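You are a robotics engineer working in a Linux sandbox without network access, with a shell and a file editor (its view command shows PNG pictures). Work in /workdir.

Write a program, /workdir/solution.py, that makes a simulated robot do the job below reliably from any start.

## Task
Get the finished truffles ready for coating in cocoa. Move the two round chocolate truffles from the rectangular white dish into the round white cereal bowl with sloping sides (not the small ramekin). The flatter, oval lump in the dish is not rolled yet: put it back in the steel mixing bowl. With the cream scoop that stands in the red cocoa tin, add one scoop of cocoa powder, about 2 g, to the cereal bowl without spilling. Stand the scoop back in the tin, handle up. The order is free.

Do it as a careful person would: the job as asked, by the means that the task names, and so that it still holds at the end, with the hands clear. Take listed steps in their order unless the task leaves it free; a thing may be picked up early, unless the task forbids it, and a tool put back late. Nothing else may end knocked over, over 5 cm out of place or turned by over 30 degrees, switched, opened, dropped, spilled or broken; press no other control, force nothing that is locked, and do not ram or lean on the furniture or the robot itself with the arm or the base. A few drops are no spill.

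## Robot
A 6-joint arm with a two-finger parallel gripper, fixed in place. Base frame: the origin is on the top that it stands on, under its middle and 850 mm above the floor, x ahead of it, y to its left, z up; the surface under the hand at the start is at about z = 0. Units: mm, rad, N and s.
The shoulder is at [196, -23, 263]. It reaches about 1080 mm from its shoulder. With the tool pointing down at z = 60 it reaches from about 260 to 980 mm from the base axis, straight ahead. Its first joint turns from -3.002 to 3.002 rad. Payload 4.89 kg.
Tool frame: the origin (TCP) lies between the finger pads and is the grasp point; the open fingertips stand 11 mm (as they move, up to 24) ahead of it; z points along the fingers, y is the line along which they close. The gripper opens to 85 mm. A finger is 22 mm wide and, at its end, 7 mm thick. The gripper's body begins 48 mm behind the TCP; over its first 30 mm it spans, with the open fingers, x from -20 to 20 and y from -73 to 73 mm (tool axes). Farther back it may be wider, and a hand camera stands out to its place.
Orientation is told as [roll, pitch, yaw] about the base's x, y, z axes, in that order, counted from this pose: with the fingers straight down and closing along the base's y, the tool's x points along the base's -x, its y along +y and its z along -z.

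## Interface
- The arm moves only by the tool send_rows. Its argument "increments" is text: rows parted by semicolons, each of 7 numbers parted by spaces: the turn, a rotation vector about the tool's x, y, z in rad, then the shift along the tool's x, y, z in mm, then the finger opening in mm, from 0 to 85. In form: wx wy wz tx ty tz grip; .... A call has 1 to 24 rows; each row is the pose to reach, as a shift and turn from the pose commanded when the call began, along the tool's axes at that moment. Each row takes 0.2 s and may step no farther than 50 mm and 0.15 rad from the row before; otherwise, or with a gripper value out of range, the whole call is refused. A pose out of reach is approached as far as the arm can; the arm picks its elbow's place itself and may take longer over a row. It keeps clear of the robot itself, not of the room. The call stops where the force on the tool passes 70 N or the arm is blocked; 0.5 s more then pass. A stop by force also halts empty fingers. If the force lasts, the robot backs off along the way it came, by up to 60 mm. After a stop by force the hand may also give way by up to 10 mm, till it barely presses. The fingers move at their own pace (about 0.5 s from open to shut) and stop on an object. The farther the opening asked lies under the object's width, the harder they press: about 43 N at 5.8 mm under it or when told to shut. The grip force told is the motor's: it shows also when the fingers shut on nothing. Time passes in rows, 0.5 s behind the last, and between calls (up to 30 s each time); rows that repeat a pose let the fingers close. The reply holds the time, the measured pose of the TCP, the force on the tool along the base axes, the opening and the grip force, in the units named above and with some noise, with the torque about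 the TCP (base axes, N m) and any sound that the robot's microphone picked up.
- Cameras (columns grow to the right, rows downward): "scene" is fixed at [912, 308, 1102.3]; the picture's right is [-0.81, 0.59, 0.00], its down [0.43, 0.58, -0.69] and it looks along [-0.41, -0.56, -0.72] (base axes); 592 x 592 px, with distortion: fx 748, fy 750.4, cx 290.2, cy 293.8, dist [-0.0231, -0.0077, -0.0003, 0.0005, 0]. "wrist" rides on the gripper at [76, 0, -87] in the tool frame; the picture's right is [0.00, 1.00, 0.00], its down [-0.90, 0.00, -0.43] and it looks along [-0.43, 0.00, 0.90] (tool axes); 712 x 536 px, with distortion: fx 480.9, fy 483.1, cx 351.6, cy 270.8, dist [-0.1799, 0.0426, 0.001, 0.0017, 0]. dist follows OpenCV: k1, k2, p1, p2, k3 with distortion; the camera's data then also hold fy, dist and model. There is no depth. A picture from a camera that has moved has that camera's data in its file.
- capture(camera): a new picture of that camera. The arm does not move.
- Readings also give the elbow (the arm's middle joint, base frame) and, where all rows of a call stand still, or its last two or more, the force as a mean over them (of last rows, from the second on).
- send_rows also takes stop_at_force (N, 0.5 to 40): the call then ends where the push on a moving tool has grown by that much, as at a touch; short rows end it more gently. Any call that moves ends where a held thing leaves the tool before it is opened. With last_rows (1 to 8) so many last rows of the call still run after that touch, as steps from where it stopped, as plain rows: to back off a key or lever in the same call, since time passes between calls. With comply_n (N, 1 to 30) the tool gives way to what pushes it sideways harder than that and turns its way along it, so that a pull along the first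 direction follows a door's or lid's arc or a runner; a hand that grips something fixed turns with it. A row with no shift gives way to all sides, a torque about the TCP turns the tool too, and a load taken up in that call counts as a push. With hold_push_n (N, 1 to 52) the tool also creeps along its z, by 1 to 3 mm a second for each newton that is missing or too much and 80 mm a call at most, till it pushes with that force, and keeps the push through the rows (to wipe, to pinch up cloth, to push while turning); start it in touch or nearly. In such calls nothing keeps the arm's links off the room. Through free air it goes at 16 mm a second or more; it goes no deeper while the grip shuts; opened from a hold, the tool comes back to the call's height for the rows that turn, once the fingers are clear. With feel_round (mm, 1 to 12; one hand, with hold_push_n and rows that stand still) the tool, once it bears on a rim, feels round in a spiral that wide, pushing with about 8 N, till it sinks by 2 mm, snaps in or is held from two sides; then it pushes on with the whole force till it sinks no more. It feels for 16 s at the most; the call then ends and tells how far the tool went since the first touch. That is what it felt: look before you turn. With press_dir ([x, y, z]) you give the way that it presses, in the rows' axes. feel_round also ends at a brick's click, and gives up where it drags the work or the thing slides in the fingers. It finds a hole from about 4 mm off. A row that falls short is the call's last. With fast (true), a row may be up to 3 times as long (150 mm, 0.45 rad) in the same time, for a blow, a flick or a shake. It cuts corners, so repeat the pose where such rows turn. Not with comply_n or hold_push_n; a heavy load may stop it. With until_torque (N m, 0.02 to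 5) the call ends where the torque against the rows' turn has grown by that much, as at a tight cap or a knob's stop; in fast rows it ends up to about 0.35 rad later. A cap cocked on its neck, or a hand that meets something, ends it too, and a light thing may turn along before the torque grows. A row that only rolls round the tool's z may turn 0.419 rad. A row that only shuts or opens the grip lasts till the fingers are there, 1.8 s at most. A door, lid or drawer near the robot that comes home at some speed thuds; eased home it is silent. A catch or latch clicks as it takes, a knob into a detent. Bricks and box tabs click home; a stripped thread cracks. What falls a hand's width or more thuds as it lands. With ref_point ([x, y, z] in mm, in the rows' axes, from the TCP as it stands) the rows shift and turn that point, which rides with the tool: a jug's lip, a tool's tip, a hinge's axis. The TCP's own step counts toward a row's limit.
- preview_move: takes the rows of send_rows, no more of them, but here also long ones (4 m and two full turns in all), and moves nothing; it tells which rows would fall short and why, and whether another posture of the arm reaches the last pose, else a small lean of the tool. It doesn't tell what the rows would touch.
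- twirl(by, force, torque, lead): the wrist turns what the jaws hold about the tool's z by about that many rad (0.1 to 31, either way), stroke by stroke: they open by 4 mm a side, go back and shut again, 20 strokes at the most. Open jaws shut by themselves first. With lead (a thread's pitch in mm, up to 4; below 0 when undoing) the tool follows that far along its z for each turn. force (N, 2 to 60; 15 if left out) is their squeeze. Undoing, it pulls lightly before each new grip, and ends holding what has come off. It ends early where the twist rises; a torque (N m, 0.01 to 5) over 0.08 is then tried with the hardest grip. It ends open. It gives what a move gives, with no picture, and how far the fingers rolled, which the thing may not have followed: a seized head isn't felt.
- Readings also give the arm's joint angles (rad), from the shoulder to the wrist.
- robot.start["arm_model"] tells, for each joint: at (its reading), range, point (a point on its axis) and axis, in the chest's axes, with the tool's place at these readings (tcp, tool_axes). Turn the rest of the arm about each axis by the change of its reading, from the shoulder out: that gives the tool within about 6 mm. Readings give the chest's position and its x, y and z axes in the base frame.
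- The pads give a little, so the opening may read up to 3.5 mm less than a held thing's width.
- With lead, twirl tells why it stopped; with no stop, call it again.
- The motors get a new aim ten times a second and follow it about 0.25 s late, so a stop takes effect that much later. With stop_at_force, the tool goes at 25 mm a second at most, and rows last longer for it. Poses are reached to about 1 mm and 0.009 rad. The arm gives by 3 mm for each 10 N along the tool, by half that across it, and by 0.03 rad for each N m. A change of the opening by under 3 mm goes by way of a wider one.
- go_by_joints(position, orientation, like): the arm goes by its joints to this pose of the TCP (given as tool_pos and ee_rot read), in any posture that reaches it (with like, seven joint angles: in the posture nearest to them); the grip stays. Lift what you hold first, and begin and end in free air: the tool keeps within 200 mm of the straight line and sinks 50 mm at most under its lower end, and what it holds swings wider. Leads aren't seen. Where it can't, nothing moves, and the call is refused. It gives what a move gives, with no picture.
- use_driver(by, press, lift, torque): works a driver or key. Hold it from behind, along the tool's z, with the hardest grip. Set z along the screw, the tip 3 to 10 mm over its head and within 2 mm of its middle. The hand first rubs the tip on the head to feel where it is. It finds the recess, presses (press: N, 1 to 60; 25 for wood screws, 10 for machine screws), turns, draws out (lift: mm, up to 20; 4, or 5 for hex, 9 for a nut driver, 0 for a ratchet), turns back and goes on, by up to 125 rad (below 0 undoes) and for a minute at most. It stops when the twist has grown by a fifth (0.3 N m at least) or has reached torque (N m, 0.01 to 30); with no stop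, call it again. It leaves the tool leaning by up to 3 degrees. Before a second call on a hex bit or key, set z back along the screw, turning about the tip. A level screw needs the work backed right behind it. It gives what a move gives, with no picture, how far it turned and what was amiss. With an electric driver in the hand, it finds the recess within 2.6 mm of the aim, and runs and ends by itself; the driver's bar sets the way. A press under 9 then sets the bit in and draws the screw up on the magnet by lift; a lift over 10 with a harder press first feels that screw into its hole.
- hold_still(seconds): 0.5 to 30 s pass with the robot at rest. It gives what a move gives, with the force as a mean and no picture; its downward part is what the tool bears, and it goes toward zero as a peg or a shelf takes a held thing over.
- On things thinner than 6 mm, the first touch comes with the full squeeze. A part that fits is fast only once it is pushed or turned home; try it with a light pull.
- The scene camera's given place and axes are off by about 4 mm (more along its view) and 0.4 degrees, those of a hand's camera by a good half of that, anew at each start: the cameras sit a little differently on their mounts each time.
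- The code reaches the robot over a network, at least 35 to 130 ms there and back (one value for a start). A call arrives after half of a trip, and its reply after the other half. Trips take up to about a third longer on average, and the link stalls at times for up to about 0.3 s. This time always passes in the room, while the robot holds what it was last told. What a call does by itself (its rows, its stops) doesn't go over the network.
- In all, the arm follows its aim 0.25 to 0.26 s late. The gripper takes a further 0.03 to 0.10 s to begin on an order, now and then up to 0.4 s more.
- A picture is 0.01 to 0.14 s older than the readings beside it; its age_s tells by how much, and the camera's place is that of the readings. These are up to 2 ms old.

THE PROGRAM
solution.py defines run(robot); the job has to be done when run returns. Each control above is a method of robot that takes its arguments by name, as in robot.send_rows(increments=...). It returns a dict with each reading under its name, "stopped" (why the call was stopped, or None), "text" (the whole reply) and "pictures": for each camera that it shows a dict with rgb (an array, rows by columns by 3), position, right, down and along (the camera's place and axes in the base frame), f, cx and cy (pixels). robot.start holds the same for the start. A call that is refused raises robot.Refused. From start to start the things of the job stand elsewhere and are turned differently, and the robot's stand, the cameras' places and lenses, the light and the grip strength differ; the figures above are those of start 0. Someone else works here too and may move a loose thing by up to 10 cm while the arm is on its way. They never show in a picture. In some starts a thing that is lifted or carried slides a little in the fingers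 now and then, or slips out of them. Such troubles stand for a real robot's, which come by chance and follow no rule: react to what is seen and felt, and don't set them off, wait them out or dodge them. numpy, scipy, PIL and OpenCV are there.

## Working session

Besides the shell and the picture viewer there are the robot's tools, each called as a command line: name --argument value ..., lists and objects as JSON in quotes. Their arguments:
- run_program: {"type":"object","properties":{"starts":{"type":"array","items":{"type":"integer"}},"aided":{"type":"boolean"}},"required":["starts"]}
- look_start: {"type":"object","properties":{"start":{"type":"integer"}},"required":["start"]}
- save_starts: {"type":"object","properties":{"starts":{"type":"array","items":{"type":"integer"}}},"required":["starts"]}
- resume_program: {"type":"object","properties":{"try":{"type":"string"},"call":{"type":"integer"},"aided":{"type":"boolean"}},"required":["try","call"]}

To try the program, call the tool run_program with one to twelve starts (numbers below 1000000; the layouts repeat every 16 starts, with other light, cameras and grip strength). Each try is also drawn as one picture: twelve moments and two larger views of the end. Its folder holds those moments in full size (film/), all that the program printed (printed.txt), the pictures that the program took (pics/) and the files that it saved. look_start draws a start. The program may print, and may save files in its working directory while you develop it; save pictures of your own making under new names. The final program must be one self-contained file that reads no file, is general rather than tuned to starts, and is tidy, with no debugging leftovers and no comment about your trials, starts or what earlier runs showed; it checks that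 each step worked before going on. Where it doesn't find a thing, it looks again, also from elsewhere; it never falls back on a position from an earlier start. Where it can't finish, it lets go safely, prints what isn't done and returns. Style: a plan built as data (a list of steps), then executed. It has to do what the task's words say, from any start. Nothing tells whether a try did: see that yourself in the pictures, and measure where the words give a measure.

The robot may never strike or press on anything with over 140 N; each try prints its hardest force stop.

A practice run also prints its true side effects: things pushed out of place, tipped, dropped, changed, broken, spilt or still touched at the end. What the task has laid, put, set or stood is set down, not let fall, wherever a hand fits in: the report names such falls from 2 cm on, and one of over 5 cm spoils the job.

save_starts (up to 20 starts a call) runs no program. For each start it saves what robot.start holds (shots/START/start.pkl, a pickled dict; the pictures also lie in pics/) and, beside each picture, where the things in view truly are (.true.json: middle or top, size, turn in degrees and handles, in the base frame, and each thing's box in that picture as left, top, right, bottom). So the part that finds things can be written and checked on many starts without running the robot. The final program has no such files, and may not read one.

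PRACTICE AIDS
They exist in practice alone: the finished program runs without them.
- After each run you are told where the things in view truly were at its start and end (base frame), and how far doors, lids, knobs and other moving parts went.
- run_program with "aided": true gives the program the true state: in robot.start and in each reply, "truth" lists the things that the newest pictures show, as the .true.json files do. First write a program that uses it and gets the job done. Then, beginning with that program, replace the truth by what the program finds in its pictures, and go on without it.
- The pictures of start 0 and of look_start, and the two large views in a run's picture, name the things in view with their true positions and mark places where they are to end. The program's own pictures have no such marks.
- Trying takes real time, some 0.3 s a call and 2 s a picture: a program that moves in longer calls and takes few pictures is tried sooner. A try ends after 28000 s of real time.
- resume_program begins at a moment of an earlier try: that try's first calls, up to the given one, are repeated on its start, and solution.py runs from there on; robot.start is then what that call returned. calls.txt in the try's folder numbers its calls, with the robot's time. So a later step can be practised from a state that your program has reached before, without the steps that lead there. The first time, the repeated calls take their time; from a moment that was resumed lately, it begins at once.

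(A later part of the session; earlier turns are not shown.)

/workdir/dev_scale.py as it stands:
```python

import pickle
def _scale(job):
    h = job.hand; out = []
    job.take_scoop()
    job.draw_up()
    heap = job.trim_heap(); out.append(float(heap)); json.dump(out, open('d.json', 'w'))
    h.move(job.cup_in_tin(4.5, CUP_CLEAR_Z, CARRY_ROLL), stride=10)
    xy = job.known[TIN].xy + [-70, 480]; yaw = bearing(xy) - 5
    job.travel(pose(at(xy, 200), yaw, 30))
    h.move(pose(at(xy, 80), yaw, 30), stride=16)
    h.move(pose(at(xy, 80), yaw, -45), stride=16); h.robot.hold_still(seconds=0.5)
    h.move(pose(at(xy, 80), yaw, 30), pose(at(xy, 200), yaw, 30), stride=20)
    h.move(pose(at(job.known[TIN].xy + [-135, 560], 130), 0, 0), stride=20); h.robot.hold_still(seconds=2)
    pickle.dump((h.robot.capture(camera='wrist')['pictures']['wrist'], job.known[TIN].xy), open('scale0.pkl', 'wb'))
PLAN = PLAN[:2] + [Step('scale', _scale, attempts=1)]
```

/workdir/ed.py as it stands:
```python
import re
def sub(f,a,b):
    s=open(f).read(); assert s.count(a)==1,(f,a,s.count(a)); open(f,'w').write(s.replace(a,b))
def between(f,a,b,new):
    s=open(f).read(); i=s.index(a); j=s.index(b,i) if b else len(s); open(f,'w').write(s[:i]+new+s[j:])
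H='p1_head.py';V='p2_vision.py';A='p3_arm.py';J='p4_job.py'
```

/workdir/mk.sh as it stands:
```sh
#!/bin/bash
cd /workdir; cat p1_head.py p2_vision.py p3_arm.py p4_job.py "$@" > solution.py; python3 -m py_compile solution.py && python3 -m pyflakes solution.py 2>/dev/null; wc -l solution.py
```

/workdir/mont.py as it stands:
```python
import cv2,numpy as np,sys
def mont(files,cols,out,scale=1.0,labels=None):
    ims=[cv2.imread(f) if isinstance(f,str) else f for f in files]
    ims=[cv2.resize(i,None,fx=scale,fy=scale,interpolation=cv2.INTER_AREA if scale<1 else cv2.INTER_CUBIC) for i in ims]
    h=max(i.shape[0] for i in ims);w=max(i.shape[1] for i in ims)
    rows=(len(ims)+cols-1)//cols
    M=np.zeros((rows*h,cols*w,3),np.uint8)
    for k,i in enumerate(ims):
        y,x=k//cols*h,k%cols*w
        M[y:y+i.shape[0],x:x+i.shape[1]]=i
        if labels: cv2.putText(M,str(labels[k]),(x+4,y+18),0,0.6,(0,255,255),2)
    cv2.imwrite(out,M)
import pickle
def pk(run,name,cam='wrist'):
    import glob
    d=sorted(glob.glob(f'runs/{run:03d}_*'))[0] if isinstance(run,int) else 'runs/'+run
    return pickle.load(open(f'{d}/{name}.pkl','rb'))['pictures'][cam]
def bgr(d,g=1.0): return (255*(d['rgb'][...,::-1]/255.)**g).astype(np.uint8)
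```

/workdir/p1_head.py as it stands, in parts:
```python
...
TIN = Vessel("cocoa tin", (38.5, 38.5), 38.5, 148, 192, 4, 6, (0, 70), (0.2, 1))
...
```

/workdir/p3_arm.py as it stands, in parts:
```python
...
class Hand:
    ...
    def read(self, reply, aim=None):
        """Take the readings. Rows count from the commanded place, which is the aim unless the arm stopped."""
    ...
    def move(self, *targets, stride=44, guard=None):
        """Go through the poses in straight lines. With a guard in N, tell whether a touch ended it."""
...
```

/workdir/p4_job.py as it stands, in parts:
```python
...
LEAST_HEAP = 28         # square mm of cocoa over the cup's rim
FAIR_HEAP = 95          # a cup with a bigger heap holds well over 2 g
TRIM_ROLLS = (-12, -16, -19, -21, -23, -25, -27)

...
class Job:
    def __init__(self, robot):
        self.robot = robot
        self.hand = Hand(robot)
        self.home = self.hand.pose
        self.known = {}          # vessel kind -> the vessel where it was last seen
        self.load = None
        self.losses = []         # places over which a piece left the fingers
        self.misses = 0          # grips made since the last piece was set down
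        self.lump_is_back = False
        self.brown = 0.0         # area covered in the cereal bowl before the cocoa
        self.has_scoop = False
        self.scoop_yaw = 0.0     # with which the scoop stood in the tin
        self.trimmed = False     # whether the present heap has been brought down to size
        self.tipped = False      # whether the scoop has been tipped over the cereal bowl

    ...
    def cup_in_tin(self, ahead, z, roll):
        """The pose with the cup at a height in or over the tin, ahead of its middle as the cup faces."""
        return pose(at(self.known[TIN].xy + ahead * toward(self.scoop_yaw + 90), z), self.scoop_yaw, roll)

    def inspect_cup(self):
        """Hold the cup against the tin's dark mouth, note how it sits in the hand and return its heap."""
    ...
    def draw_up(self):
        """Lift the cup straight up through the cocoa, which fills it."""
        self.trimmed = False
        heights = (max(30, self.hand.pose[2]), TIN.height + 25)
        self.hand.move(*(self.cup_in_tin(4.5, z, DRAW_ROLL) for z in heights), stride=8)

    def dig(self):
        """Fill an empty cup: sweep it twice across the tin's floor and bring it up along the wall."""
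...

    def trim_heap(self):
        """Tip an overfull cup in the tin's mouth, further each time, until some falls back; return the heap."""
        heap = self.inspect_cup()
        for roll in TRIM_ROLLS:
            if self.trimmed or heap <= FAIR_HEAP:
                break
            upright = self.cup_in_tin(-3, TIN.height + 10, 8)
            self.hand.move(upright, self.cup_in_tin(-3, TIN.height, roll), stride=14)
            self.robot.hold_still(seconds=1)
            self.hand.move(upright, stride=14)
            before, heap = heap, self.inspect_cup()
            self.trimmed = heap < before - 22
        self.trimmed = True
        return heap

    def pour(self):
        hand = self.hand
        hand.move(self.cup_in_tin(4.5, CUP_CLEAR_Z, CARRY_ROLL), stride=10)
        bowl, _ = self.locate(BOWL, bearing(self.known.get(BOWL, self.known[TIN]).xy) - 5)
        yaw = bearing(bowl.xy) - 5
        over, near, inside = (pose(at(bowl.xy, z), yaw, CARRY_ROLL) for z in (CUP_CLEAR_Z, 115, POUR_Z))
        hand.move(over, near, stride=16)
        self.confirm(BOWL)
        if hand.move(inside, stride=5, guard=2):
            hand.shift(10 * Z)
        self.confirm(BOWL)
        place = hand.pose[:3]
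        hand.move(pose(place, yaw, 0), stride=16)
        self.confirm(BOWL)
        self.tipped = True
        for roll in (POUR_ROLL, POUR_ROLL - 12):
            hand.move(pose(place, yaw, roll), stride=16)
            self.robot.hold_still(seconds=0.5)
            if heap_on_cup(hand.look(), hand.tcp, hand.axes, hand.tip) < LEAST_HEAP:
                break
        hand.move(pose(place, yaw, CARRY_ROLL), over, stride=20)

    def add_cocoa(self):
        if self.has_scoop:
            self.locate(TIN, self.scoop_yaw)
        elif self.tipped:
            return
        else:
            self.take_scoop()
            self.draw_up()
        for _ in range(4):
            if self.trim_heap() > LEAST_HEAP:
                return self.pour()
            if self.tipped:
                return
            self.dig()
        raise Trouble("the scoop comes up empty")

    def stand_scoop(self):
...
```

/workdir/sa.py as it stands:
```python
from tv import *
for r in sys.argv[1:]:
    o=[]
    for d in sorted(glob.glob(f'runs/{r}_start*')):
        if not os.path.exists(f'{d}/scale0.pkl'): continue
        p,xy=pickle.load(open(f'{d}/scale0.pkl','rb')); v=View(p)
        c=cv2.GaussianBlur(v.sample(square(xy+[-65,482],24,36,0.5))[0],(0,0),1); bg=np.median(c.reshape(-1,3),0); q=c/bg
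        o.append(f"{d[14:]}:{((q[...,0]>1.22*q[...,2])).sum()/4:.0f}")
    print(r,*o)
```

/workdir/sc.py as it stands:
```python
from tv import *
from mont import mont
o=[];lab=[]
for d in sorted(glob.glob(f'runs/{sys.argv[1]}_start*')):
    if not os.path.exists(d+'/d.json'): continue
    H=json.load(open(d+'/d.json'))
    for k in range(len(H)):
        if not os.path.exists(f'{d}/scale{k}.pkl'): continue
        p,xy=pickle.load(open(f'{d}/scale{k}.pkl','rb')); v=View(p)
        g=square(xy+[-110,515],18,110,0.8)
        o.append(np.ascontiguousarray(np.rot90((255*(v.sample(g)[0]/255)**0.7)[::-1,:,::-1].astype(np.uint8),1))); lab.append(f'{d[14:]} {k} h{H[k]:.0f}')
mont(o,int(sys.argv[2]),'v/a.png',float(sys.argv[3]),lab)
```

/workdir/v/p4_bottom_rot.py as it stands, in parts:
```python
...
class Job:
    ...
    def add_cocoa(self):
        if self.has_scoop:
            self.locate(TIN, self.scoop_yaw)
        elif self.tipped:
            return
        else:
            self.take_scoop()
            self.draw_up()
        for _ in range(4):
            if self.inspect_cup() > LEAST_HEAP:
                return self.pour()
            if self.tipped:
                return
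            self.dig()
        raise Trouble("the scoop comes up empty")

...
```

run_program --starts '[200,201,202,203,204,205,206,207,208,209,210,211]'

```text
start 200: the program ran to its end; ended at 114 s after 48 calls; force stops 0; side effects: cocoa scoop is still touched; something was spilt; picture: runs/034_start200/film.png
truly, at the start (base frame, mm): chocolate truffle middle [688.0, -537.0, 20.0]; cereal bowl middle [612.0, -327.0, 34.0], turned -156.0 degrees; chocolate truffle middle [683.0, -587.0, 21.0]; truffle mix lump middle [633.0, -636.0, 16.0]; steel mixing bowl middle [247.0, -613.0, 55.0], turned 6.0 degrees; cream scoop middle [507.0, -150.0, 96.0], turned 180.0 degrees; red cocoa tin middle [530.0, -150.0, 74.0], turned -90.0 degrees; chocolate truffle mix middle [249.0, -610.0, 17.0]; food processor bowl middle [333.0, -261.0, 73.0], turned -155.0 degrees; wooden spatula middle [367.0, -249.0, 85.0], turned 10.0 degrees
truly, at the end (base frame, mm): chocolate truffle middle [688.0, -537.0, 20.0]; cereal bowl middle [612.0, -327.0, 34.0], turned -156.0 degrees; chocolate truffle middle [683.0, -587.0, 21.0]; truffle mix lump middle [633.0, -636.0, 16.0]; steel mixing bowl middle [247.0, -613.0, 55.0], turned 6.0 degrees; cream scoop middle [391.0, 402.0, 205.0], turned -143.0 degrees; red cocoa tin middle [529.0, -150.0, 74.0], turned -90.0 degrees; kitchen scale middle [420.0, 360.0, 9.0], turned -90.0 degrees; kitchen scale tare button middle [334.0, 305.0, 19.0], slid to -0.0 (shut 0.0, open 2.0)
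truly, parts that move: kitchen scale tare button slides from 0 (shut) to 2 (open) mm: -0 at the start, -0 to -0 on the way, -0 at the end
All done.

start 201: the program ran to its end; ended at 102 s after 40 calls; force stops 0; side effects: cocoa scoop is still touched; something was spilt; picture: runs/034_start201/film.png
truly, at the start (base frame, mm): chocolate truffle middle [688.0, -487.0, 20.0]; cereal bowl middle [635.0, -264.0, 34.0], turned -164.0 degrees; chocolate truffle middle [683.0, -537.0, 21.0]; truffle mix lump middle [633.0, -586.0, 16.0]; steel mixing bowl middle [320.0, -583.0, 55.0], turned 89.0 degrees; cream scoop middle [507.0, -100.0, 96.0], turned 180.0 degrees; red cocoa tin middle [530.0, -100.0, 74.0], turned -90.0 degrees; wooden spatula middle [367.0, -199.0, 85.0], turned 10.0 degrees; food processor bowl middle [333.0, -211.0, 73.0], turned -155.0 degrees; chocolate truffle mix middle [317.0, -581.0, 17.0]
truly, at the end (base frame, mm): chocolate truffle middle [688.0, -487.0, 20.0]; cereal bowl middle [635.0, -264.0, 34.0], turned -164.0 degrees; chocolate truffle middle [683.0, -537.0, 21.0]; truffle mix lump middle [633.0, -586.0, 16.0]; steel mixing bowl middle [320.0, -583.0, 55.0], turned 89.0 degrees; cream scoop middle [395.0, 450.0, 206.0], turned -72.0 degrees; red cocoa tin middle [530.0, -100.0, 74.0], turned -90.0 degrees; kitchen scale middle [420.0, 410.0, 9.0], turned -90.0 degrees; kitchen scale tare button middle [334.0, 355.0, 19.0], slid to -0.0 (shut 0.0, open 2.0); ramekin middle [220.0, 210.0, 23.0], turned -90.0 degrees
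truly, parts that move: kitchen scale tare button slides from 0 (shut) to 2 (open) mm: -0 at the start, -0 to -0 on the way, -0 at the end
All done.

start 202: the program ran to its end; ended at 109 s after 45 calls; force stops 0; side effects: cocoa scoop is still touched; something was spilt; picture: runs/034_start202/film.png
truly, at the start (base frame, mm): chocolate truffle middle [688.0, -538.0, 20.0]; cereal bowl middle [615.0, -355.0, 34.0], turned 13.0 degrees; chocolate truffle middle [683.0, -588.0, 21.0]; truffle mix lump middle [633.0, -636.0, 16.0]; steel mixing bowl middle [283.0, -599.0, 55.0], turned 97.0 degrees; cream scoop middle [507.0, -150.0, 96.0], turned 180.0 degrees; red cocoa tin middle [530.0, -150.0, 74.0], turned -90.0 degrees; wooden spatula middle [366.0, -249.0, 85.0], turned 10.0 degrees; food processor bowl middle [333.0, -261.0, 73.0], turned -155.0 degrees; sponge middle [330.0, 0.0, 16.0]
truly, at the end (base frame, mm): chocolate truffle middle [688.0, -538.0, 20.0]; cereal bowl middle [615.0, -355.0, 34.0], turned 13.0 degrees; chocolate truffle middle [683.0, -588.0, 21.0]; truffle mix lump middle [633.0, -636.0, 16.0]; steel mixing bowl middle [283.0, -599.0, 55.0], turned 97.0 degrees; cream scoop middle [394.0, 403.0, 208.0], turned -68.0 degrees; red cocoa tin middle [530.0, -150.0, 74.0], turned -90.0 degrees; kitchen scale middle [420.0, 360.0, 9.0], turned -90.0 degrees; kitchen scale tare button middle [334.0, 305.0, 19.0], slid to -0.0 (shut 0.0, open 2.0)
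truly, parts that move: kitchen scale tare button slides from 0 (shut) to 2 (open) mm: -0 at the start, -0 to -0 on the way, -0 at the end
All done.

start 203: the program ran to its end; ended at 104 s after 43 calls; force stops 0; side effects: cocoa scoop is still touched; something was spilt; picture: runs/034_start203/film.png
truly, at the start (base frame, mm): chocolate truffle middle [688.0, -437.0, 20.0]; cereal bowl middle [667.0, -243.0, 34.0], turned 84.0 degrees; chocolate truffle middle [683.0, -487.0, 21.0]; truffle mix lump middle [633.0, -536.0, 16.0]; steel mixing bowl middle [285.0, -509.0, 55.0], turned -75.0 degrees; cream scoop middle [507.0, -50.0, 96.0], turned 180.0 degrees; red cocoa tin middle [530.0, -50.0, 74.0], turned -90.0 degrees; cocoa tin top [530.0, -50.0, 4.0], turned -90.0 degrees; wooden spatula middle [367.0, -149.0, 85.0], turned 10.0 degrees; food processor bowl middle [333.0, -161.0, 73.0], turned -155.0 degrees
truly, at the end (base frame, mm): chocolate truffle middle [688.0, -437.0, 20.0]; cereal bowl middle [667.0, -243.0, 34.0], turned 84.0 degrees; chocolate truffle middle [683.0, -487.0, 21.0]; truffle mix lump middle [633.0, -536.0, 16.0]; steel mixing bowl middle [285.0, -509.0, 55.0], turned -75.0 degrees; cream scoop middle [396.0, 506.0, 208.0], turned -8.0 degrees; red cocoa tin middle [530.0, -50.0, 74.0], turned -90.0 degrees; kitchen scale middle [420.0, 460.0, 9.0], turned -90.0 degrees; kitchen scale tare button middle [334.0, 405.0, 19.0], slid to -0.0 (shut 0.0, open 2.0); ramekin middle [220.0, 260.0, 23.0], turned -90.0 degrees
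truly, parts that move: kitchen scale tare button slides from 0 (shut) to 2 (open) mm: -0 at the start, -0 to -0 on the way, -0 at the end
All done.

start 204: the program ran to its end; ended at 93 s after 35 calls; force stops 0; side effects: cocoa scoop is still touched; something was spilt; picture: runs/034_start204/film.png
truly, at the start (base frame, mm): chocolate truffle middle [688.0, -487.0, 20.0]; cereal bowl middle [587.0, -306.0, 34.0], turned -104.0 degrees; chocolate truffle middle [683.0, -537.0, 21.0]; truffle mix lump middle [633.0, -586.0, 16.0]; steel mixing bowl middle [298.0, -585.0, 55.0], turned -70.0 degrees; cream scoop middle [507.0, -100.0, 96.0], turned 180.0 degrees; red cocoa tin middle [530.0, -100.0, 74.0], turned -90.0 degrees; cocoa tin top [530.0, -100.0, 4.0], turned -90.0 degrees; wooden spatula middle [367.0, -199.0, 85.0], turned 10.0 degrees; sponge middle [330.0, 50.0, 16.0]; food processor bowl middle [333.0, -211.0, 73.0], turned -155.0 degrees
truly, at the end (base frame, mm): chocolate truffle middle [688.0, -487.0, 20.0]; cereal bowl middle [587.0, -306.0, 34.0], turned -104.0 degrees; chocolate truffle middle [683.0, -537.0, 21.0]; truffle mix lump middle [633.0, -586.0, 16.0]; steel mixing bowl middle [298.0, -585.0, 55.0], turned -70.0 degrees; cream scoop middle [396.0, 457.0, 207.0], turned -10.0 degrees; red cocoa tin middle [530.0, -100.0, 74.0], turned -90.0 degrees; kitchen scale middle [420.0, 410.0, 9.0], turned -90.0 degrees; kitchen scale tare button middle [334.0, 355.0, 19.0], slid to -0.0 (shut 0.0, open 2.0); ramekin middle [220.0, 210.0, 23.0], turned -90.0 degrees
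truly, parts that move: kitchen scale tare button slides from 0 (shut) to 2 (open) mm: -0 at the start, -0 to -0 on the way, -0 at the end
All done.

start 205: the program ran to its end; ended at 94 s after 35 calls; force stops 0; side effects: cocoa scoop is still touched; something was spilt; picture: runs/034_start205/film.png
truly, at the start (base frame, mm): chocolate truffle middle [688.0, -488.0, 20.0]; cereal bowl middle [597.0, -264.0, 34.0], turned 133.0 degrees; chocolate truffle middle [683.0, -538.0, 21.0]; truffle mix lump middle [633.0, -586.0, 16.0]; steel mixing bowl middle [313.0, -552.0, 55.0], turned -67.0 degrees; cream scoop middle [507.0, -100.0, 96.0], turned 180.0 degrees; red cocoa tin middle [530.0, -100.0, 74.0], turned -90.0 degrees; cocoa tin top [530.0, -100.0, 4.0], turned -90.0 degrees; wooden spatula middle [366.0, -199.0, 85.0], turned 10.0 degrees
truly, at the end (base frame, mm): chocolate truffle middle [688.0, -488.0, 20.0]; cereal bowl middle [597.0, -264.0, 34.0], turned 133.0 degrees; chocolate truffle middle [683.0, -538.0, 21.0]; truffle mix lump middle [633.0, -586.0, 16.0]; steel mixing bowl middle [313.0, -552.0, 55.0], turned -67.0 degrees; cream scoop middle [394.0, 452.0, 207.0], turned -144.0 degrees; red cocoa tin middle [529.0, -100.0, 74.0], turned -90.0 degrees; kitchen scale middle [420.0, 410.0, 9.0], turned -90.0 degrees; kitchen scale tare button middle [334.0, 355.0, 19.0], slid to -0.0 (shut 0.0, open 2.0)
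truly, parts that move: kitchen scale tare button slides from 0 (shut) to 2 (open) mm: -0 at the start, -0 to -0 on the way, -0 at the end
All done.

start 206: the program ran to its end; ended at 95 s after 38 calls; force stops 0; side effects: cocoa scoop is still touched; something was spilt; picture: runs/034_start206/film.png
truly, at the start (base frame, mm): chocolate truffle middle [688.0, -487.0, 20.0]; cereal bowl middle [571.0, -263.0, 34.0], turned 99.0 degrees; chocolate truffle middle [683.0, -537.0, 21.0]; truffle mix lump middle [633.0, -586.0, 16.0]; steel mixing bowl middle [316.0, -599.0, 55.0], turned -101.0 degrees; cream scoop middle [507.0, -100.0, 96.0], turned 180.0 degrees; red cocoa tin middle [530.0, -100.0, 74.0], turned -90.0 degrees; wooden spatula middle [367.0, -199.0, 85.0], turned 10.0 degrees; food processor bowl middle [333.0, -211.0, 73.0], turned -155.0 degrees
truly, at the end (base frame, mm): chocolate truffle middle [688.0, -487.0, 20.0]; cereal bowl middle [571.0, -263.0, 34.0], turned 99.0 degrees; chocolate truffle middle [683.0, -537.0, 21.0]; truffle mix lump middle [633.0, -586.0, 16.0]; steel mixing bowl middle [316.0, -599.0, 55.0], turned -101.0 degrees; cream scoop middle [394.0, 453.0, 205.0], turned -164.0 degrees; red cocoa tin middle [530.0, -100.0, 74.0], turned -90.0 degrees; kitchen scale middle [420.0, 410.0, 9.0], turned -90.0 degrees; kitchen scale tare button middle [334.0, 355.0, 19.0], slid to -0.0 (shut 0.0, open 2.0); lid middle [190.0, 450.0, 59.0], turned -90.0 degrees; food box middle [190.0, 450.0, 30.0], turned -90.0 degrees; ramekin middle [220.0, 210.0, 23.0], turned -90.0 degrees
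truly, parts that move: kitchen scale tare button slides from 0 (shut) to 2 (open) mm: -0 at the start, -0 to -0 on the way, -0 at the end
All done.

start 207: the program ran to its end; ended at 94 s after 35 calls; force stops 0; side effects: cocoa scoop is still touched; something was spilt; picture: runs/034_start207/film.png
truly, at the start (base frame, mm): chocolate truffle middle [688.0, -488.0, 20.0]; cereal bowl middle [647.0, -324.0, 34.0], turned -80.0 degrees; chocolate truffle middle [683.0, -538.0, 21.0]; truffle mix lump middle [633.0, -586.0, 16.0]; steel mixing bowl middle [165.0, -553.0, 55.0], turned 97.0 degrees; cream scoop middle [507.0, -100.0, 96.0], turned 180.0 degrees; red cocoa tin middle [530.0, -100.0, 74.0], turned -90.0 degrees; cocoa tin top [530.0, -100.0, 4.0], turned -90.0 degrees; chocolate truffle mix middle [162.0, -552.0, 17.0]
truly, at the end (base frame, mm): chocolate truffle middle [688.0, -488.0, 20.0]; cereal bowl middle [647.0, -324.0, 34.0], turned -80.0 degrees; chocolate truffle middle [683.0, -538.0, 21.0]; truffle mix lump middle [633.0, -586.0, 16.0]; steel mixing bowl middle [165.0, -553.0, 55.0], turned 97.0 degrees; cream scoop middle [392.0, 453.0, 207.0], turned -7.0 degrees; red cocoa tin middle [529.0, -100.0, 74.0], turned -90.0 degrees; kitchen scale middle [420.0, 410.0, 9.0], turned -90.0 degrees; kitchen scale tare button middle [334.0, 355.0, 19.0], slid to -0.0 (shut 0.0, open 2.0); ramekin middle [220.0, 210.0, 23.0], turned -90.0 degrees
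truly, parts that move: kitchen scale tare button slides from 0 (shut) to 2 (open) mm: -0 at the start, -0 to -0 on the way, -0 at the end
All done.

start 208: the program ran to its end; ended at 110 s after 45 calls; force stops 0; side effects: cocoa scoop is still touched; something was spilt; picture: runs/034_start208/film.png
truly, at the start (base frame, mm): chocolate truffle middle [688.0, -537.0, 20.0]; cereal bowl middle [636.0, -379.0, 34.0], turned 5.0 degrees; chocolate truffle middle [683.0, -587.0, 21.0]; truffle mix lump middle [633.0, -636.0, 16.0]; steel mixing bowl middle [248.0, -574.0, 55.0], turned 81.0 degrees; cream scoop middle [507.0, -150.0, 96.0], turned 180.0 degrees; red cocoa tin middle [530.0, -150.0, 74.0], turned -90.0 degrees; sponge middle [330.0, 0.0, 16.0]; wooden spatula middle [367.0, -249.0, 85.0], turned 10.0 degrees
truly, at the end (base frame, mm): chocolate truffle middle [688.0, -537.0, 20.0]; cereal bowl middle [636.0, -379.0, 34.0], turned 5.0 degrees; chocolate truffle middle [683.0, -587.0, 21.0]; truffle mix lump middle [633.0, -636.0, 16.0]; steel mixing bowl middle [248.0, -574.0, 55.0], turned 81.0 degrees; cream scoop middle [395.0, 405.0, 205.0], turned 9.0 degrees; red cocoa tin middle [530.0, -150.0, 74.0], turned -90.0 degrees; kitchen scale middle [420.0, 360.0, 9.0], turned -90.0 degrees; kitchen scale tare button middle [334.0, 305.0, 19.0], slid to -0.0 (shut 0.0, open 2.0); ramekin middle [220.0, 160.0, 23.0], turned -90.0 degrees
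truly, parts that move: kitchen scale tare button slides from 0 (shut) to 2 (open) mm: -0 at the start, -0 to -0 on the way, -0 at the end
All done.

start 209: the program ran to its end; ended at 106 s after 43 calls; force stops 0; side effects: cocoa scoop is still touched; something was spilt; picture: runs/034_start209/film.png
truly, at the start (base frame, mm): chocolate truffle middle [688.0, -537.0, 20.0]; cereal bowl middle [686.0, -288.0, 34.0], turned -8.0 degrees; chocolate truffle middle [683.0, -587.0, 21.0]; truffle mix lump middle [633.0, -636.0, 16.0]; steel mixing bowl middle [280.0, -658.0, 55.0], turned 179.0 degrees; cream scoop middle [507.0, -150.0, 96.0], turned 180.0 degrees; red cocoa tin middle [530.0, -150.0, 74.0], turned -90.0 degrees; wooden spatula middle [367.0, -249.0, 85.0], turned 10.0 degrees; food processor bowl middle [333.0, -261.0, 73.0], turned -155.0 degrees; chocolate truffle mix middle [278.0, -661.0, 17.0]
truly, at the end (base frame, mm): chocolate truffle middle [688.0, -537.0, 20.0]; cereal bowl middle [686.0, -288.0, 34.0], turned -8.0 degrees; chocolate truffle middle [683.0, -587.0, 21.0]; truffle mix lump middle [633.0, -636.0, 16.0]; steel mixing bowl middle [280.0, -658.0, 55.0], turned 179.0 degrees; cream scoop middle [397.0, 405.0, 206.0], turned -7.0 degrees; red cocoa tin middle [530.0, -150.0, 74.0], turned -90.0 degrees; kitchen scale middle [420.0, 360.0, 9.0], turned -90.0 degrees; kitchen scale tare button middle [334.0, 305.0, 19.0], slid to -0.0 (shut 0.0, open 2.0); ramekin middle [220.0, 160.0, 23.0], turned -90.0 degrees
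truly, parts that move: kitchen scale tare button slides from 0 (shut) to 2 (open) mm: -0 at the start, -0 to -0 on the way, -0 at the end
All done.

start 210: the program ran to its end; ended at 92 s after 35 calls; force stops 0; side effects: cocoa scoop is still touched; something was spilt; picture: runs/034_start210/film.png
truly, at the start (base frame, mm): chocolate truffle middle [688.0, -488.0, 20.0]; cereal bowl middle [628.0, -304.0, 34.0], turned -97.0 degrees; chocolate truffle middle [683.0, -538.0, 21.0]; truffle mix lump middle [633.0, -586.0, 16.0]; steel mixing bowl middle [151.0, -516.0, 55.0], turned 85.0 degrees; cream scoop middle [507.0, -100.0, 96.0], turned 180.0 degrees; red cocoa tin middle [530.0, -100.0, 74.0], turned -90.0 degrees; wooden spatula middle [366.0, -199.0, 85.0], turned 10.0 degrees; food processor bowl middle [333.0, -211.0, 73.0], turned -155.0 degrees; chocolate truffle mix middle [148.0, -514.0, 17.0]
truly, at the end (base frame, mm): chocolate truffle middle [688.0, -488.0, 20.0]; cereal bowl middle [628.0, -304.0, 34.0], turned -97.0 degrees; chocolate truffle middle [683.0, -538.0, 21.0]; truffle mix lump middle [633.0, -586.0, 16.0]; steel mixing bowl middle [151.0, -516.0, 55.0], turned 85.0 degrees; cream scoop middle [398.0, 455.0, 208.0], turned -9.0 degrees; red cocoa tin middle [530.0, -100.0, 74.0], turned -90.0 degrees; kitchen scale middle [420.0, 410.0, 9.0], turned -90.0 degrees; kitchen scale tare button middle [334.0, 355.0, 19.0], slid to -0.0 (shut 0.0, open 2.0)
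truly, parts that move: kitchen scale tare button slides from 0 (shut) to 2 (open) mm: -0 at the start, -0 to -0 on the way, -0 at the end
All done.

start 211: the program ran to its end; ended at 109 s after 45 calls; force stops 0; side effects: cocoa scoop is still touched; picture: runs/034_start211/film.png
truly, at the start (base frame, mm): chocolate truffle middle [688.0, -537.0, 20.0]; cereal bowl middle [684.0, -234.0, 34.0], turned -177.0 degrees; chocolate truffle middle [683.0, -587.0, 21.0]; truffle mix lump middle [633.0, -636.0, 16.0]; steel mixing bowl middle [342.0, -577.0, 55.0], turned 94.0 degrees; cream scoop middle [507.0, -150.0, 96.0], turned 180.0 degrees; red cocoa tin middle [530.0, -150.0, 74.0], turned -90.0 degrees; wooden spatula middle [367.0, -249.0, 85.0], turned 10.0 degrees; food processor bowl middle [333.0, -261.0, 73.0], turned -155.0 degrees
truly, at the end (base frame, mm): chocolate truffle middle [688.0, -537.0, 20.0]; cereal bowl middle [684.0, -234.0, 34.0], turned -177.0 degrees; chocolate truffle middle [683.0, -587.0, 21.0]; truffle mix lump middle [633.0, -636.0, 16.0]; steel mixing bowl middle [342.0, -577.0, 55.0], turned 94.0 degrees; cream scoop middle [395.0, 404.0, 204.0], turned -67.0 degrees; red cocoa tin middle [530.0, -150.0, 74.0], turned -90.0 degrees; kitchen scale middle [420.0, 360.0, 9.0], turned -90.0 degrees; kitchen scale tare button middle [334.0, 305.0, 19.0], slid to -0.0 (shut 0.0, open 2.0); ramekin middle [220.0, 160.0, 23.0], turned -90.0 degrees
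truly, parts that move: kitchen scale tare button slides from 0 (shut) to 2 (open) mm: -0 at the start, -0 to -0 on the way, -0 at the end
All done.
```

```bash
cd /workdir && python3 sc.py 034 6 0.7; python3 sa.py 034; for d in runs/034_*; do echo $d $(grep heap_on_cup $d/log.txt | awk '{printf "%d ",$2}'); done
```

```text
034 200:255 201:466 202:447 203:502 204:763 205:496 206:414 207:404 208:609 209:354 210:496 211:203
runs/034_start200 152 164 162 184 115
runs/034_start201 136 162 97
runs/034_start202 187 195 177 119
runs/034_start203 126 170 177 143
runs/034_start204 190 125
runs/034_start205 167 102
runs/034_start206 181 191 102
runs/034_start207 138 83
runs/034_start208 130 146 155 132
runs/034_start209 121 138 153 78
runs/034_start210 167 83
runs/034_start211 141 157 176 97
```

View /workdir/v/a.png

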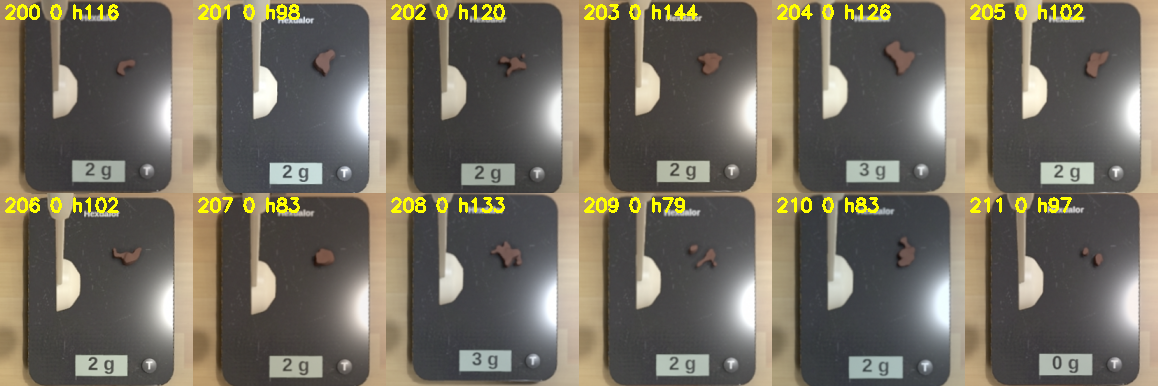

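```bash
cd /workdir && python3 - <<'E'
from ed import *
sub(J,"""        self.trimmed = False     # whether the present heap has been brought down to size
""","")
s=open(J).read(); s=s.replace("        self.trimmed = False\n",""); open(J,'w').write(s)
between(J,'    def trim_heap(self):','    def pour(self):','''    def trim_heap(self):
        """Tip an overfull cup in the tin's mouth, further each time, until enough has fallen back."""
        heap = self.inspect_cup()
        excess = 0.8 * (heap - FAIR_HEAP)
        for roll in TRIM_ROLLS:
            if excess <= 0:
                break
            upright = self.cup_in_tin(-3, TIN.height + 10, 8)
            self.hand.move(upright, self.cup_in_tin(-3, TIN.height, roll), stride=14)
            self.robot.hold_still(seconds=1)
            self.hand.move(upright, stride=14)
            before, heap = heap, self.inspect_cup()
            excess -= max(before - heap, 0)

''')
sub(J,"if self.trim_heap() > LEAST_HEAP:","if self.inspect_cup() > LEAST_HEAP:")
sub(J,"""            self.draw_up()
""","""            self.draw_up()
            self.trim_heap()
""")
sub(J,"""            self.dig()
""","""            self.dig()
            self.trim_heap()
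""")
sub(J,"TRIM_ROLLS = (-12, -16, -19, -21, -23, -25, -27)","TRIM_ROLLS = (-12, -15, -18, -20, -22, -24)")
s=open('dev_scale.py').read()
s=s.replace("heap = job.trim_heap();","job.trim_heap(); heap = job.inspect_cup();")
open('dev_scale.py','w').write(s)
E
./mk.sh dev.py dev_scale.py
```

```text
1179 solution.py
```

run_program --starts '[208,209,210,211,212,213,214,215,216,217,218,219]'

```text
start 208: the program ran to its end; ended at 112 s after 47 calls; force stops 0; side effects: cocoa scoop is still touched; something was spilt; picture: runs/035_start208/film.png
truly, at the start (base frame, mm): chocolate truffle middle [688.0, -537.0, 20.0]; cereal bowl middle [636.0, -379.0, 34.0], turned 5.0 degrees; chocolate truffle middle [683.0, -587.0, 21.0]; truffle mix lump middle [633.0, -636.0, 16.0]; steel mixing bowl middle [248.0, -574.0, 55.0], turned 81.0 degrees; cream scoop middle [507.0, -150.0, 96.0], turned 180.0 degrees; red cocoa tin middle [530.0, -150.0, 74.0], turned -90.0 degrees; sponge middle [330.0, 0.0, 16.0]; wooden spatula middle [367.0, -249.0, 85.0], turned 10.0 degrees
truly, at the end (base frame, mm): chocolate truffle middle [688.0, -537.0, 20.0]; cereal bowl middle [636.0, -379.0, 34.0], turned 5.0 degrees; chocolate truffle middle [683.0, -587.0, 21.0]; truffle mix lump middle [633.0, -636.0, 16.0]; steel mixing bowl middle [248.0, -574.0, 55.0], turned 81.0 degrees; cream scoop middle [398.0, 407.0, 205.0], turned -46.0 degrees; red cocoa tin middle [530.0, -150.0, 74.0], turned -90.0 degrees; kitchen scale middle [420.0, 360.0, 9.0], turned -90.0 degrees; kitchen scale tare button middle [334.0, 305.0, 19.0], slid to -0.0 (shut 0.0, open 2.0); ramekin middle [220.0, 160.0, 23.0], turned -90.0 degrees
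truly, parts that move: kitchen scale tare button slides from 0 (shut) to 2 (open) mm: -0 at the start, -0 to -0 on the way, -0 at the end
All done.

start 209: the program ran to its end; ended at 135 s after 60 calls; force stops 0; side effects: cocoa scoop is still touched; picture: runs/035_start209/film.png
truly, at the start (base frame, mm): chocolate truffle middle [688.0, -537.0, 20.0]; cereal bowl middle [686.0, -288.0, 34.0], turned -8.0 degrees; chocolate truffle middle [683.0, -587.0, 21.0]; truffle mix lump middle [633.0, -636.0, 16.0]; steel mixing bowl middle [280.0, -658.0, 55.0], turned 179.0 degrees; cream scoop middle [507.0, -150.0, 96.0], turned 180.0 degrees; red cocoa tin middle [530.0, -150.0, 74.0], turned -90.0 degrees; wooden spatula middle [367.0, -249.0, 85.0], turned 10.0 degrees; food processor bowl middle [333.0, -261.0, 73.0], turned -155.0 degrees; chocolate truffle mix middle [278.0, -661.0, 17.0]
truly, at the end (base frame, mm): chocolate truffle middle [688.0, -537.0, 20.0]; cereal bowl middle [686.0, -288.0, 34.0], turned -8.0 degrees; chocolate truffle middle [683.0, -587.0, 21.0]; truffle mix lump middle [633.0, -636.0, 16.0]; steel mixing bowl middle [280.0, -658.0, 55.0], turned 179.0 degrees; cream scoop middle [395.0, 403.0, 206.0], turned 23.0 degrees; red cocoa tin middle [530.0, -150.0, 74.0], turned -90.0 degrees; kitchen scale middle [420.0, 360.0, 9.0], turned -90.0 degrees; kitchen scale tare button middle [334.0, 305.0, 19.0], slid to -0.0 (shut 0.0, open 2.0)
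truly, parts that move: kitchen scale tare button slides from 0 (shut) to 2 (open) mm: -0 at the start, -0 to -0 on the way, -0 at the end
All done.

start 210: the program ran to its end; ended at 136 s after 62 calls; force stops 0; side effects: cocoa scoop is still touched; something was spilt; picture: runs/035_start210/film.png
truly, at the start (base frame, mm): chocolate truffle middle [688.0, -488.0, 20.0]; cereal bowl middle [628.0, -304.0, 34.0], turned -97.0 degrees; chocolate truffle middle [683.0, -538.0, 21.0]; truffle mix lump middle [633.0, -586.0, 16.0]; steel mixing bowl middle [151.0, -516.0, 55.0], turned 85.0 degrees; cream scoop middle [507.0, -100.0, 96.0], turned 180.0 degrees; red cocoa tin middle [530.0, -100.0, 74.0], turned -90.0 degrees; wooden spatula middle [366.0, -199.0, 85.0], turned 10.0 degrees; food processor bowl middle [333.0, -211.0, 73.0], turned -155.0 degrees; chocolate truffle mix middle [148.0, -514.0, 17.0]
truly, at the end (base frame, mm): chocolate truffle middle [688.0, -488.0, 20.0]; cereal bowl middle [628.0, -304.0, 34.0], turned -97.0 degrees; chocolate truffle middle [683.0, -538.0, 21.0]; truffle mix lump middle [633.0, -586.0, 16.0]; steel mixing bowl middle [151.0, -516.0, 55.0], turned 85.0 degrees; cream scoop middle [396.0, 455.0, 207.0], turned -180.0 degrees; red cocoa tin middle [530.0, -100.0, 74.0], turned -90.0 degrees; kitchen scale middle [420.0, 410.0, 9.0], turned -90.0 degrees; kitchen scale tare button middle [334.0, 355.0, 19.0], slid to -0.0 (shut 0.0, open 2.0)
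truly, parts that move: kitchen scale tare button slides from 0 (shut) to 2 (open) mm: -0 at the start, -0 to -0 on the way, -0 at the end
All done.

start 211: the program ran to its end; ended at 138 s after 62 calls; force stops 0; side effects: cocoa scoop is still touched; picture: runs/035_start211/film.png
truly, at the start (base frame, mm): chocolate truffle middle [688.0, -537.0, 20.0]; cereal bowl middle [684.0, -234.0, 34.0], turned -177.0 degrees; chocolate truffle middle [683.0, -587.0, 21.0]; truffle mix lump middle [633.0, -636.0, 16.0]; steel mixing bowl middle [342.0, -577.0, 55.0], turned 94.0 degrees; cream scoop middle [507.0, -150.0, 96.0], turned 180.0 degrees; red cocoa tin middle [530.0, -150.0, 74.0], turned -90.0 degrees; wooden spatula middle [367.0, -249.0, 85.0], turned 10.0 degrees; food processor bowl middle [333.0, -261.0, 73.0], turned -155.0 degrees
truly, at the end (base frame, mm): chocolate truffle middle [688.0, -537.0, 20.0]; cereal bowl middle [684.0, -234.0, 34.0], turned -177.0 degrees; chocolate truffle middle [683.0, -587.0, 21.0]; truffle mix lump middle [633.0, -636.0, 16.0]; steel mixing bowl middle [342.0, -577.0, 55.0], turned 94.0 degrees; cream scoop middle [394.0, 402.0, 206.0], turned -143.0 degrees; red cocoa tin middle [530.0, -150.0, 74.0], turned -90.0 degrees; kitchen scale middle [420.0, 360.0, 9.0], turned -90.0 degrees; kitchen scale tare button middle [334.0, 305.0, 19.0], slid to -0.0 (shut 0.0, open 2.0); ramekin middle [220.0, 160.0, 23.0], turned -90.0 degrees
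truly, parts that move: kitchen scale tare button slides from 0 (shut) to 2 (open) mm: -0 at the start, -0 to -0 on the way, -0 at the end
All done.

start 212: the program ran to its end; ended at 124 s after 55 calls; force stops 0; side effects: cocoa scoop is still touched; picture: runs/035_start212/film.png
truly, at the start (base frame, mm): chocolate truffle middle [688.0, -437.0, 20.0]; cereal bowl middle [634.0, -244.0, 34.0], turned -19.0 degrees; chocolate truffle middle [683.0, -487.0, 21.0]; truffle mix lump middle [633.0, -536.0, 16.0]; steel mixing bowl middle [161.0, -498.0, 55.0], turned -23.0 degrees; cream scoop middle [507.0, -50.0, 96.0], turned 180.0 degrees; red cocoa tin middle [530.0, -50.0, 74.0], turned -90.0 degrees; cocoa tin top [530.0, -50.0, 4.0], turned -90.0 degrees; wooden spatula middle [367.0, -149.0, 85.0], turned 10.0 degrees; food processor bowl middle [333.0, -161.0, 73.0], turned -155.0 degrees
truly, at the end (base frame, mm): chocolate truffle middle [688.0, -437.0, 20.0]; cereal bowl middle [634.0, -244.0, 34.0], turned -19.0 degrees; chocolate truffle middle [683.0, -487.0, 21.0]; truffle mix lump middle [633.0, -536.0, 16.0]; steel mixing bowl middle [161.0, -498.0, 55.0], turned -23.0 degrees; cream scoop middle [392.0, 503.0, 207.0], turned -164.0 degrees; red cocoa tin middle [530.0, -50.0, 74.0], turned -90.0 degrees; kitchen scale middle [420.0, 460.0, 9.0], turned -90.0 degrees; kitchen scale tare button middle [334.0, 405.0, 19.0], slid to -0.0 (shut 0.0, open 2.0); ramekin middle [220.0, 260.0, 23.0], turned -90.0 degrees
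truly, parts that move: kitchen scale tare button slides from 0 (shut) to 2 (open) mm: -0 at the start, -0 to -0 on the way, -0 at the end
All done.

start 213: the program ran to its end; ended at 123 s after 55 calls; force stops 0; side effects: cocoa scoop is still touched; picture: runs/035_start213/film.png
truly, at the start (base frame, mm): chocolate truffle middle [688.0, -438.0, 20.0]; cereal bowl middle [647.0, -232.0, 34.0], turned 53.0 degrees; chocolate truffle middle [683.0, -488.0, 21.0]; truffle mix lump middle [633.0, -536.0, 16.0]; steel mixing bowl middle [304.0, -524.0, 55.0], turned 94.0 degrees; cream scoop middle [507.0, -50.0, 96.0], turned 180.0 degrees; red cocoa tin middle [530.0, -50.0, 74.0], turned -90.0 degrees; wooden spatula middle [366.0, -149.0, 85.0], turned 10.0 degrees; food processor bowl middle [333.0, -161.0, 73.0], turned -155.0 degrees; sponge middle [330.0, 100.0, 16.0]
truly, at the end (base frame, mm): chocolate truffle middle [688.0, -438.0, 20.0]; cereal bowl middle [647.0, -232.0, 34.0], turned 53.0 degrees; chocolate truffle middle [683.0, -488.0, 21.0]; truffle mix lump middle [633.0, -536.0, 16.0]; steel mixing bowl middle [304.0, -524.0, 55.0], turned 94.0 degrees; cream scoop middle [396.0, 505.0, 205.0], turned -123.0 degrees; red cocoa tin middle [530.0, -50.0, 74.0], turned -90.0 degrees; kitchen scale middle [420.0, 460.0, 9.0], turned -90.0 degrees; kitchen scale tare button middle [334.0, 405.0, 19.0], slid to -0.0 (shut 0.0, open 2.0); lid middle [190.0, 500.0, 59.0], turned -90.0 degrees; food box middle [190.0, 500.0, 30.0], turned -90.0 degrees; ramekin middle [220.0, 260.0, 23.0], turned -90.0 degrees
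truly, parts that move: kitchen scale tare button slides from 0 (shut) to 2 (open) mm: -0 at the start, -0 to -0 on the way, -0 at the end
All done.

start 214: the program ran to its end; ended at 102 s after 42 calls; force stops 0; side effects: cocoa scoop is still touched; something was spilt; picture: runs/035_start214/film.png
truly, at the start (base frame, mm): chocolate truffle middle [688.0, -487.0, 20.0]; cereal bowl middle [662.0, -291.0, 34.0], turned -153.0 degrees; chocolate truffle middle [683.0, -537.0, 21.0]; truffle mix lump middle [633.0, -586.0, 16.0]; steel mixing bowl middle [161.0, -523.0, 55.0], turned 172.0 degrees; cream scoop middle [507.0, -100.0, 96.0], turned 180.0 degrees; red cocoa tin middle [530.0, -100.0, 74.0], turned -90.0 degrees; wooden spatula middle [367.0, -199.0, 85.0], turned 10.0 degrees; food processor bowl middle [333.0, -211.0, 73.0], turned -155.0 degrees; white ceramic dish middle [637.0, -574.0, 26.0], turned -91.0 degrees
truly, at the end (base frame, mm): chocolate truffle middle [688.0, -487.0, 20.0]; cereal bowl middle [662.0, -291.0, 34.0], turned -153.0 degrees; chocolate truffle middle [683.0, -537.0, 21.0]; truffle mix lump middle [633.0, -586.0, 16.0]; steel mixing bowl middle [161.0, -523.0, 55.0], turned 172.0 degrees; cream scoop middle [394.0, 452.0, 207.0], turned 176.0 degrees; red cocoa tin middle [530.0, -100.0, 74.0], turned -90.0 degrees; kitchen scale middle [420.0, 410.0, 9.0], turned -90.0 degrees; kitchen scale tare button middle [334.0, 355.0, 19.0], slid to -0.0 (shut 0.0, open 2.0); ramekin middle [220.0, 210.0, 23.0], turned -90.0 degrees
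truly, parts that move: kitchen scale tare button slides from 0 (shut) to 2 (open) mm: -0 at the start, -0 to -0 on the way, -0 at the end
All done.

start 215: the program ran to its end; ended at 99 s after 40 calls; force stops 0; side effects: cocoa scoop is still touched; something was spilt; picture: runs/035_start215/film.png
truly, at the start (base frame, mm): chocolate truffle middle [688.0, -488.0, 20.0]; cereal bowl middle [589.0, -316.0, 34.0], turned -106.0 degrees; chocolate truffle middle [683.0, -538.0, 21.0]; truffle mix lump middle [633.0, -586.0, 16.0]; steel mixing bowl middle [169.0, -560.0, 55.0], turned 145.0 degrees; cream scoop middle [507.0, -100.0, 96.0], turned 180.0 degrees; red cocoa tin middle [530.0, -100.0, 74.0], turned -90.0 degrees
truly, at the end (base frame, mm): chocolate truffle middle [688.0, -488.0, 20.0]; cereal bowl middle [589.0, -316.0, 34.0], turned -106.0 degrees; chocolate truffle middle [683.0, -538.0, 21.0]; truffle mix lump middle [633.0, -586.0, 16.0]; steel mixing bowl middle [169.0, -560.0, 55.0], turned 145.0 degrees; cream scoop middle [397.0, 456.0, 206.0], turned -47.0 degrees; red cocoa tin middle [529.0, -100.0, 74.0], turned -90.0 degrees; kitchen scale middle [420.0, 410.0, 9.0], turned -90.0 degrees; kitchen scale tare button middle [334.0, 355.0, 19.0], slid to -0.0 (shut 0.0, open 2.0); lid middle [190.0, 450.0, 59.0], turned -90.0 degrees; food box middle [190.0, 450.0, 30.0], turned -90.0 degrees; ramekin middle [220.0, 210.0, 23.0], turned -90.0 degrees
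truly, parts that move: kitchen scale tare button slides from 0 (shut) to 2 (open) mm: -0 at the start, -0 to -0 on the way, -0 at the end
All done.

start 216: the program ran to its end; ended at 90 s after 35 calls; force stops 0; side effects: cocoa scoop is still touched; something was spilt; picture: runs/035_start216/film.png
truly, at the start (base frame, mm): chocolate truffle middle [688.0, -537.0, 20.0]; cereal bowl middle [612.0, -327.0, 34.0], turned -156.0 degrees; chocolate truffle middle [683.0, -587.0, 21.0]; truffle mix lump middle [633.0, -636.0, 16.0]; steel mixing bowl middle [247.0, -613.0, 55.0], turned 6.0 degrees; cream scoop middle [507.0, -150.0, 96.0], turned 180.0 degrees; red cocoa tin middle [530.0, -150.0, 74.0], turned -90.0 degrees; wooden spatula middle [367.0, -249.0, 85.0], turned 10.0 degrees; food processor bowl middle [333.0, -261.0, 73.0], turned -155.0 degrees
truly, at the end (base frame, mm): chocolate truffle middle [688.0, -537.0, 20.0]; cereal bowl middle [612.0, -327.0, 34.0], turned -156.0 degrees; chocolate truffle middle [683.0, -587.0, 21.0]; truffle mix lump middle [633.0, -636.0, 16.0]; steel mixing bowl middle [247.0, -613.0, 55.0], turned 6.0 degrees; cream scoop middle [396.0, 405.0, 205.0], turned -149.0 degrees; red cocoa tin middle [530.0, -150.0, 74.0], turned -90.0 degrees; kitchen scale middle [420.0, 360.0, 9.0], turned -90.0 degrees; kitchen scale tare button middle [334.0, 305.0, 19.0], slid to -0.0 (shut 0.0, open 2.0)
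truly, parts that move: kitchen scale tare button slides from 0 (shut) to 2 (open) mm: -0 at the start, -0 to -0 on the way, -0 at the end
All done.

start 217: the program ran to its end; ended at 127 s after 57 calls; force stops 0; side effects: cocoa scoop is still touched; something was spilt; picture: runs/035_start217/film.png
truly, at the start (base frame, mm): chocolate truffle middle [688.0, -488.0, 20.0]; cereal bowl middle [635.0, -264.0, 34.0], turned -164.0 degrees; chocolate truffle middle [683.0, -538.0, 21.0]; truffle mix lump middle [633.0, -586.0, 16.0]; steel mixing bowl middle [320.0, -583.0, 55.0], turned 89.0 degrees; cream scoop middle [507.0, -100.0, 96.0], turned 180.0 degrees; red cocoa tin middle [530.0, -100.0, 74.0], turned -90.0 degrees; cocoa tin top [530.0, -100.0, 4.0], turned -90.0 degrees; wooden spatula middle [366.0, -199.0, 85.0], turned 10.0 degrees; food processor bowl middle [333.0, -211.0, 73.0], turned -155.0 degrees
truly, at the end (base frame, mm): chocolate truffle middle [688.0, -488.0, 20.0]; cereal bowl middle [635.0, -264.0, 34.0], turned -164.0 degrees; chocolate truffle middle [683.0, -538.0, 21.0]; truffle mix lump middle [633.0, -586.0, 16.0]; steel mixing bowl middle [320.0, -583.0, 55.0], turned 89.0 degrees; cream scoop middle [395.0, 455.0, 204.0], turned -157.0 degrees; red cocoa tin middle [530.0, -100.0, 74.0], turned -90.0 degrees; kitchen scale middle [420.0, 410.0, 9.0], turned -90.0 degrees; kitchen scale tare button middle [334.0, 355.0, 19.0], slid to -0.0 (shut 0.0, open 2.0); lid middle [190.0, 450.0, 59.0], turned -90.0 degrees; food box middle [190.0, 450.0, 30.0], turned -90.0 degrees; ramekin middle [220.0, 210.0, 23.0], turned -90.0 degrees
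truly, parts that move: kitchen scale tare button slides from 0 (shut) to 2 (open) mm: -0 at the start, -0 to -0 on the way, -0 at the end
All done.

start 218: the program ran to its end; ended at 137 s after 62 calls; force stops 0; side effects: cocoa scoop is still touched; something was spilt; picture: runs/035_start218/film.png
truly, at the start (base frame, mm): chocolate truffle middle [688.0, -537.0, 20.0]; cereal bowl middle [615.0, -355.0, 34.0], turned 13.0 degrees; chocolate truffle middle [683.0, -587.0, 21.0]; truffle mix lump middle [633.0, -636.0, 16.0]; steel mixing bowl middle [283.0, -599.0, 55.0], turned 97.0 degrees; cream scoop middle [507.0, -150.0, 96.0], turned 180.0 degrees; red cocoa tin middle [530.0, -150.0, 74.0], turned -90.0 degrees; wooden spatula middle [367.0, -249.0, 85.0], turned 10.0 degrees; food processor bowl middle [333.0, -261.0, 73.0], turned -155.0 degrees; chocolate truffle mix middle [280.0, -598.0, 17.0]
truly, at the end (base frame, mm): chocolate truffle middle [688.0, -537.0, 20.0]; cereal bowl middle [615.0, -355.0, 34.0], turned 13.0 degrees; chocolate truffle middle [683.0, -587.0, 21.0]; truffle mix lump middle [633.0, -636.0, 16.0]; steel mixing bowl middle [283.0, -599.0, 55.0], turned 97.0 degrees; cream scoop middle [393.0, 403.0, 205.0], turned 177.0 degrees; red cocoa tin middle [529.0, -150.0, 74.0], turned -90.0 degrees; kitchen scale middle [420.0, 360.0, 9.0], turned -90.0 degrees; kitchen scale tare button middle [334.0, 305.0, 19.0], slid to -0.0 (shut 0.0, open 2.0); ramekin middle [220.0, 160.0, 23.0], turned -90.0 degrees
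truly, parts that move: kitchen scale tare button slides from 0 (shut) to 2 (open) mm: -0 at the start, -0 to -0 on the way, -0 at the end
All done.

start 219: the program ran to its end; ended at 104 s after 42 calls; force stops 0; side effects: cocoa scoop is still touched; something was spilt; picture: runs/035_start219/film.png
truly, at the start (base frame, mm): chocolate truffle middle [688.0, -437.0, 20.0]; cereal bowl middle [667.0, -243.0, 34.0], turned 84.0 degrees; chocolate truffle middle [683.0, -487.0, 21.0]; truffle mix lump middle [633.0, -536.0, 16.0]; steel mixing bowl middle [285.0, -509.0, 55.0], turned -75.0 degrees; cream scoop middle [507.0, -50.0, 96.0], turned 180.0 degrees; red cocoa tin middle [530.0, -50.0, 74.0], turned -90.0 degrees; cocoa tin top [530.0, -50.0, 4.0], turned -90.0 degrees; chocolate truffle mix middle [288.0, -510.0, 17.0]
truly, at the end (base frame, mm): chocolate truffle middle [688.0, -437.0, 20.0]; cereal bowl middle [667.0, -243.0, 34.0], turned 84.0 degrees; chocolate truffle middle [683.0, -487.0, 21.0]; truffle mix lump middle [633.0, -536.0, 16.0]; steel mixing bowl middle [285.0, -509.0, 55.0], turned -75.0 degrees; cream scoop middle [392.0, 503.0, 205.0], turned -130.0 degrees; red cocoa tin middle [530.0, -50.0, 74.0], turned -90.0 degrees; kitchen scale middle [420.0, 460.0, 9.0], turned -90.0 degrees; kitchen scale tare button middle [334.0, 405.0, 19.0], slid to -0.0 (shut 0.0, open 2.0); ramekin middle [220.0, 260.0, 23.0], turned -90.0 degrees
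truly, parts that move: kitchen scale tare button slides from 0 (shut) to 2 (open) mm: -0 at the start, -0 to -0 on the way, -0 at the end
All done.
```

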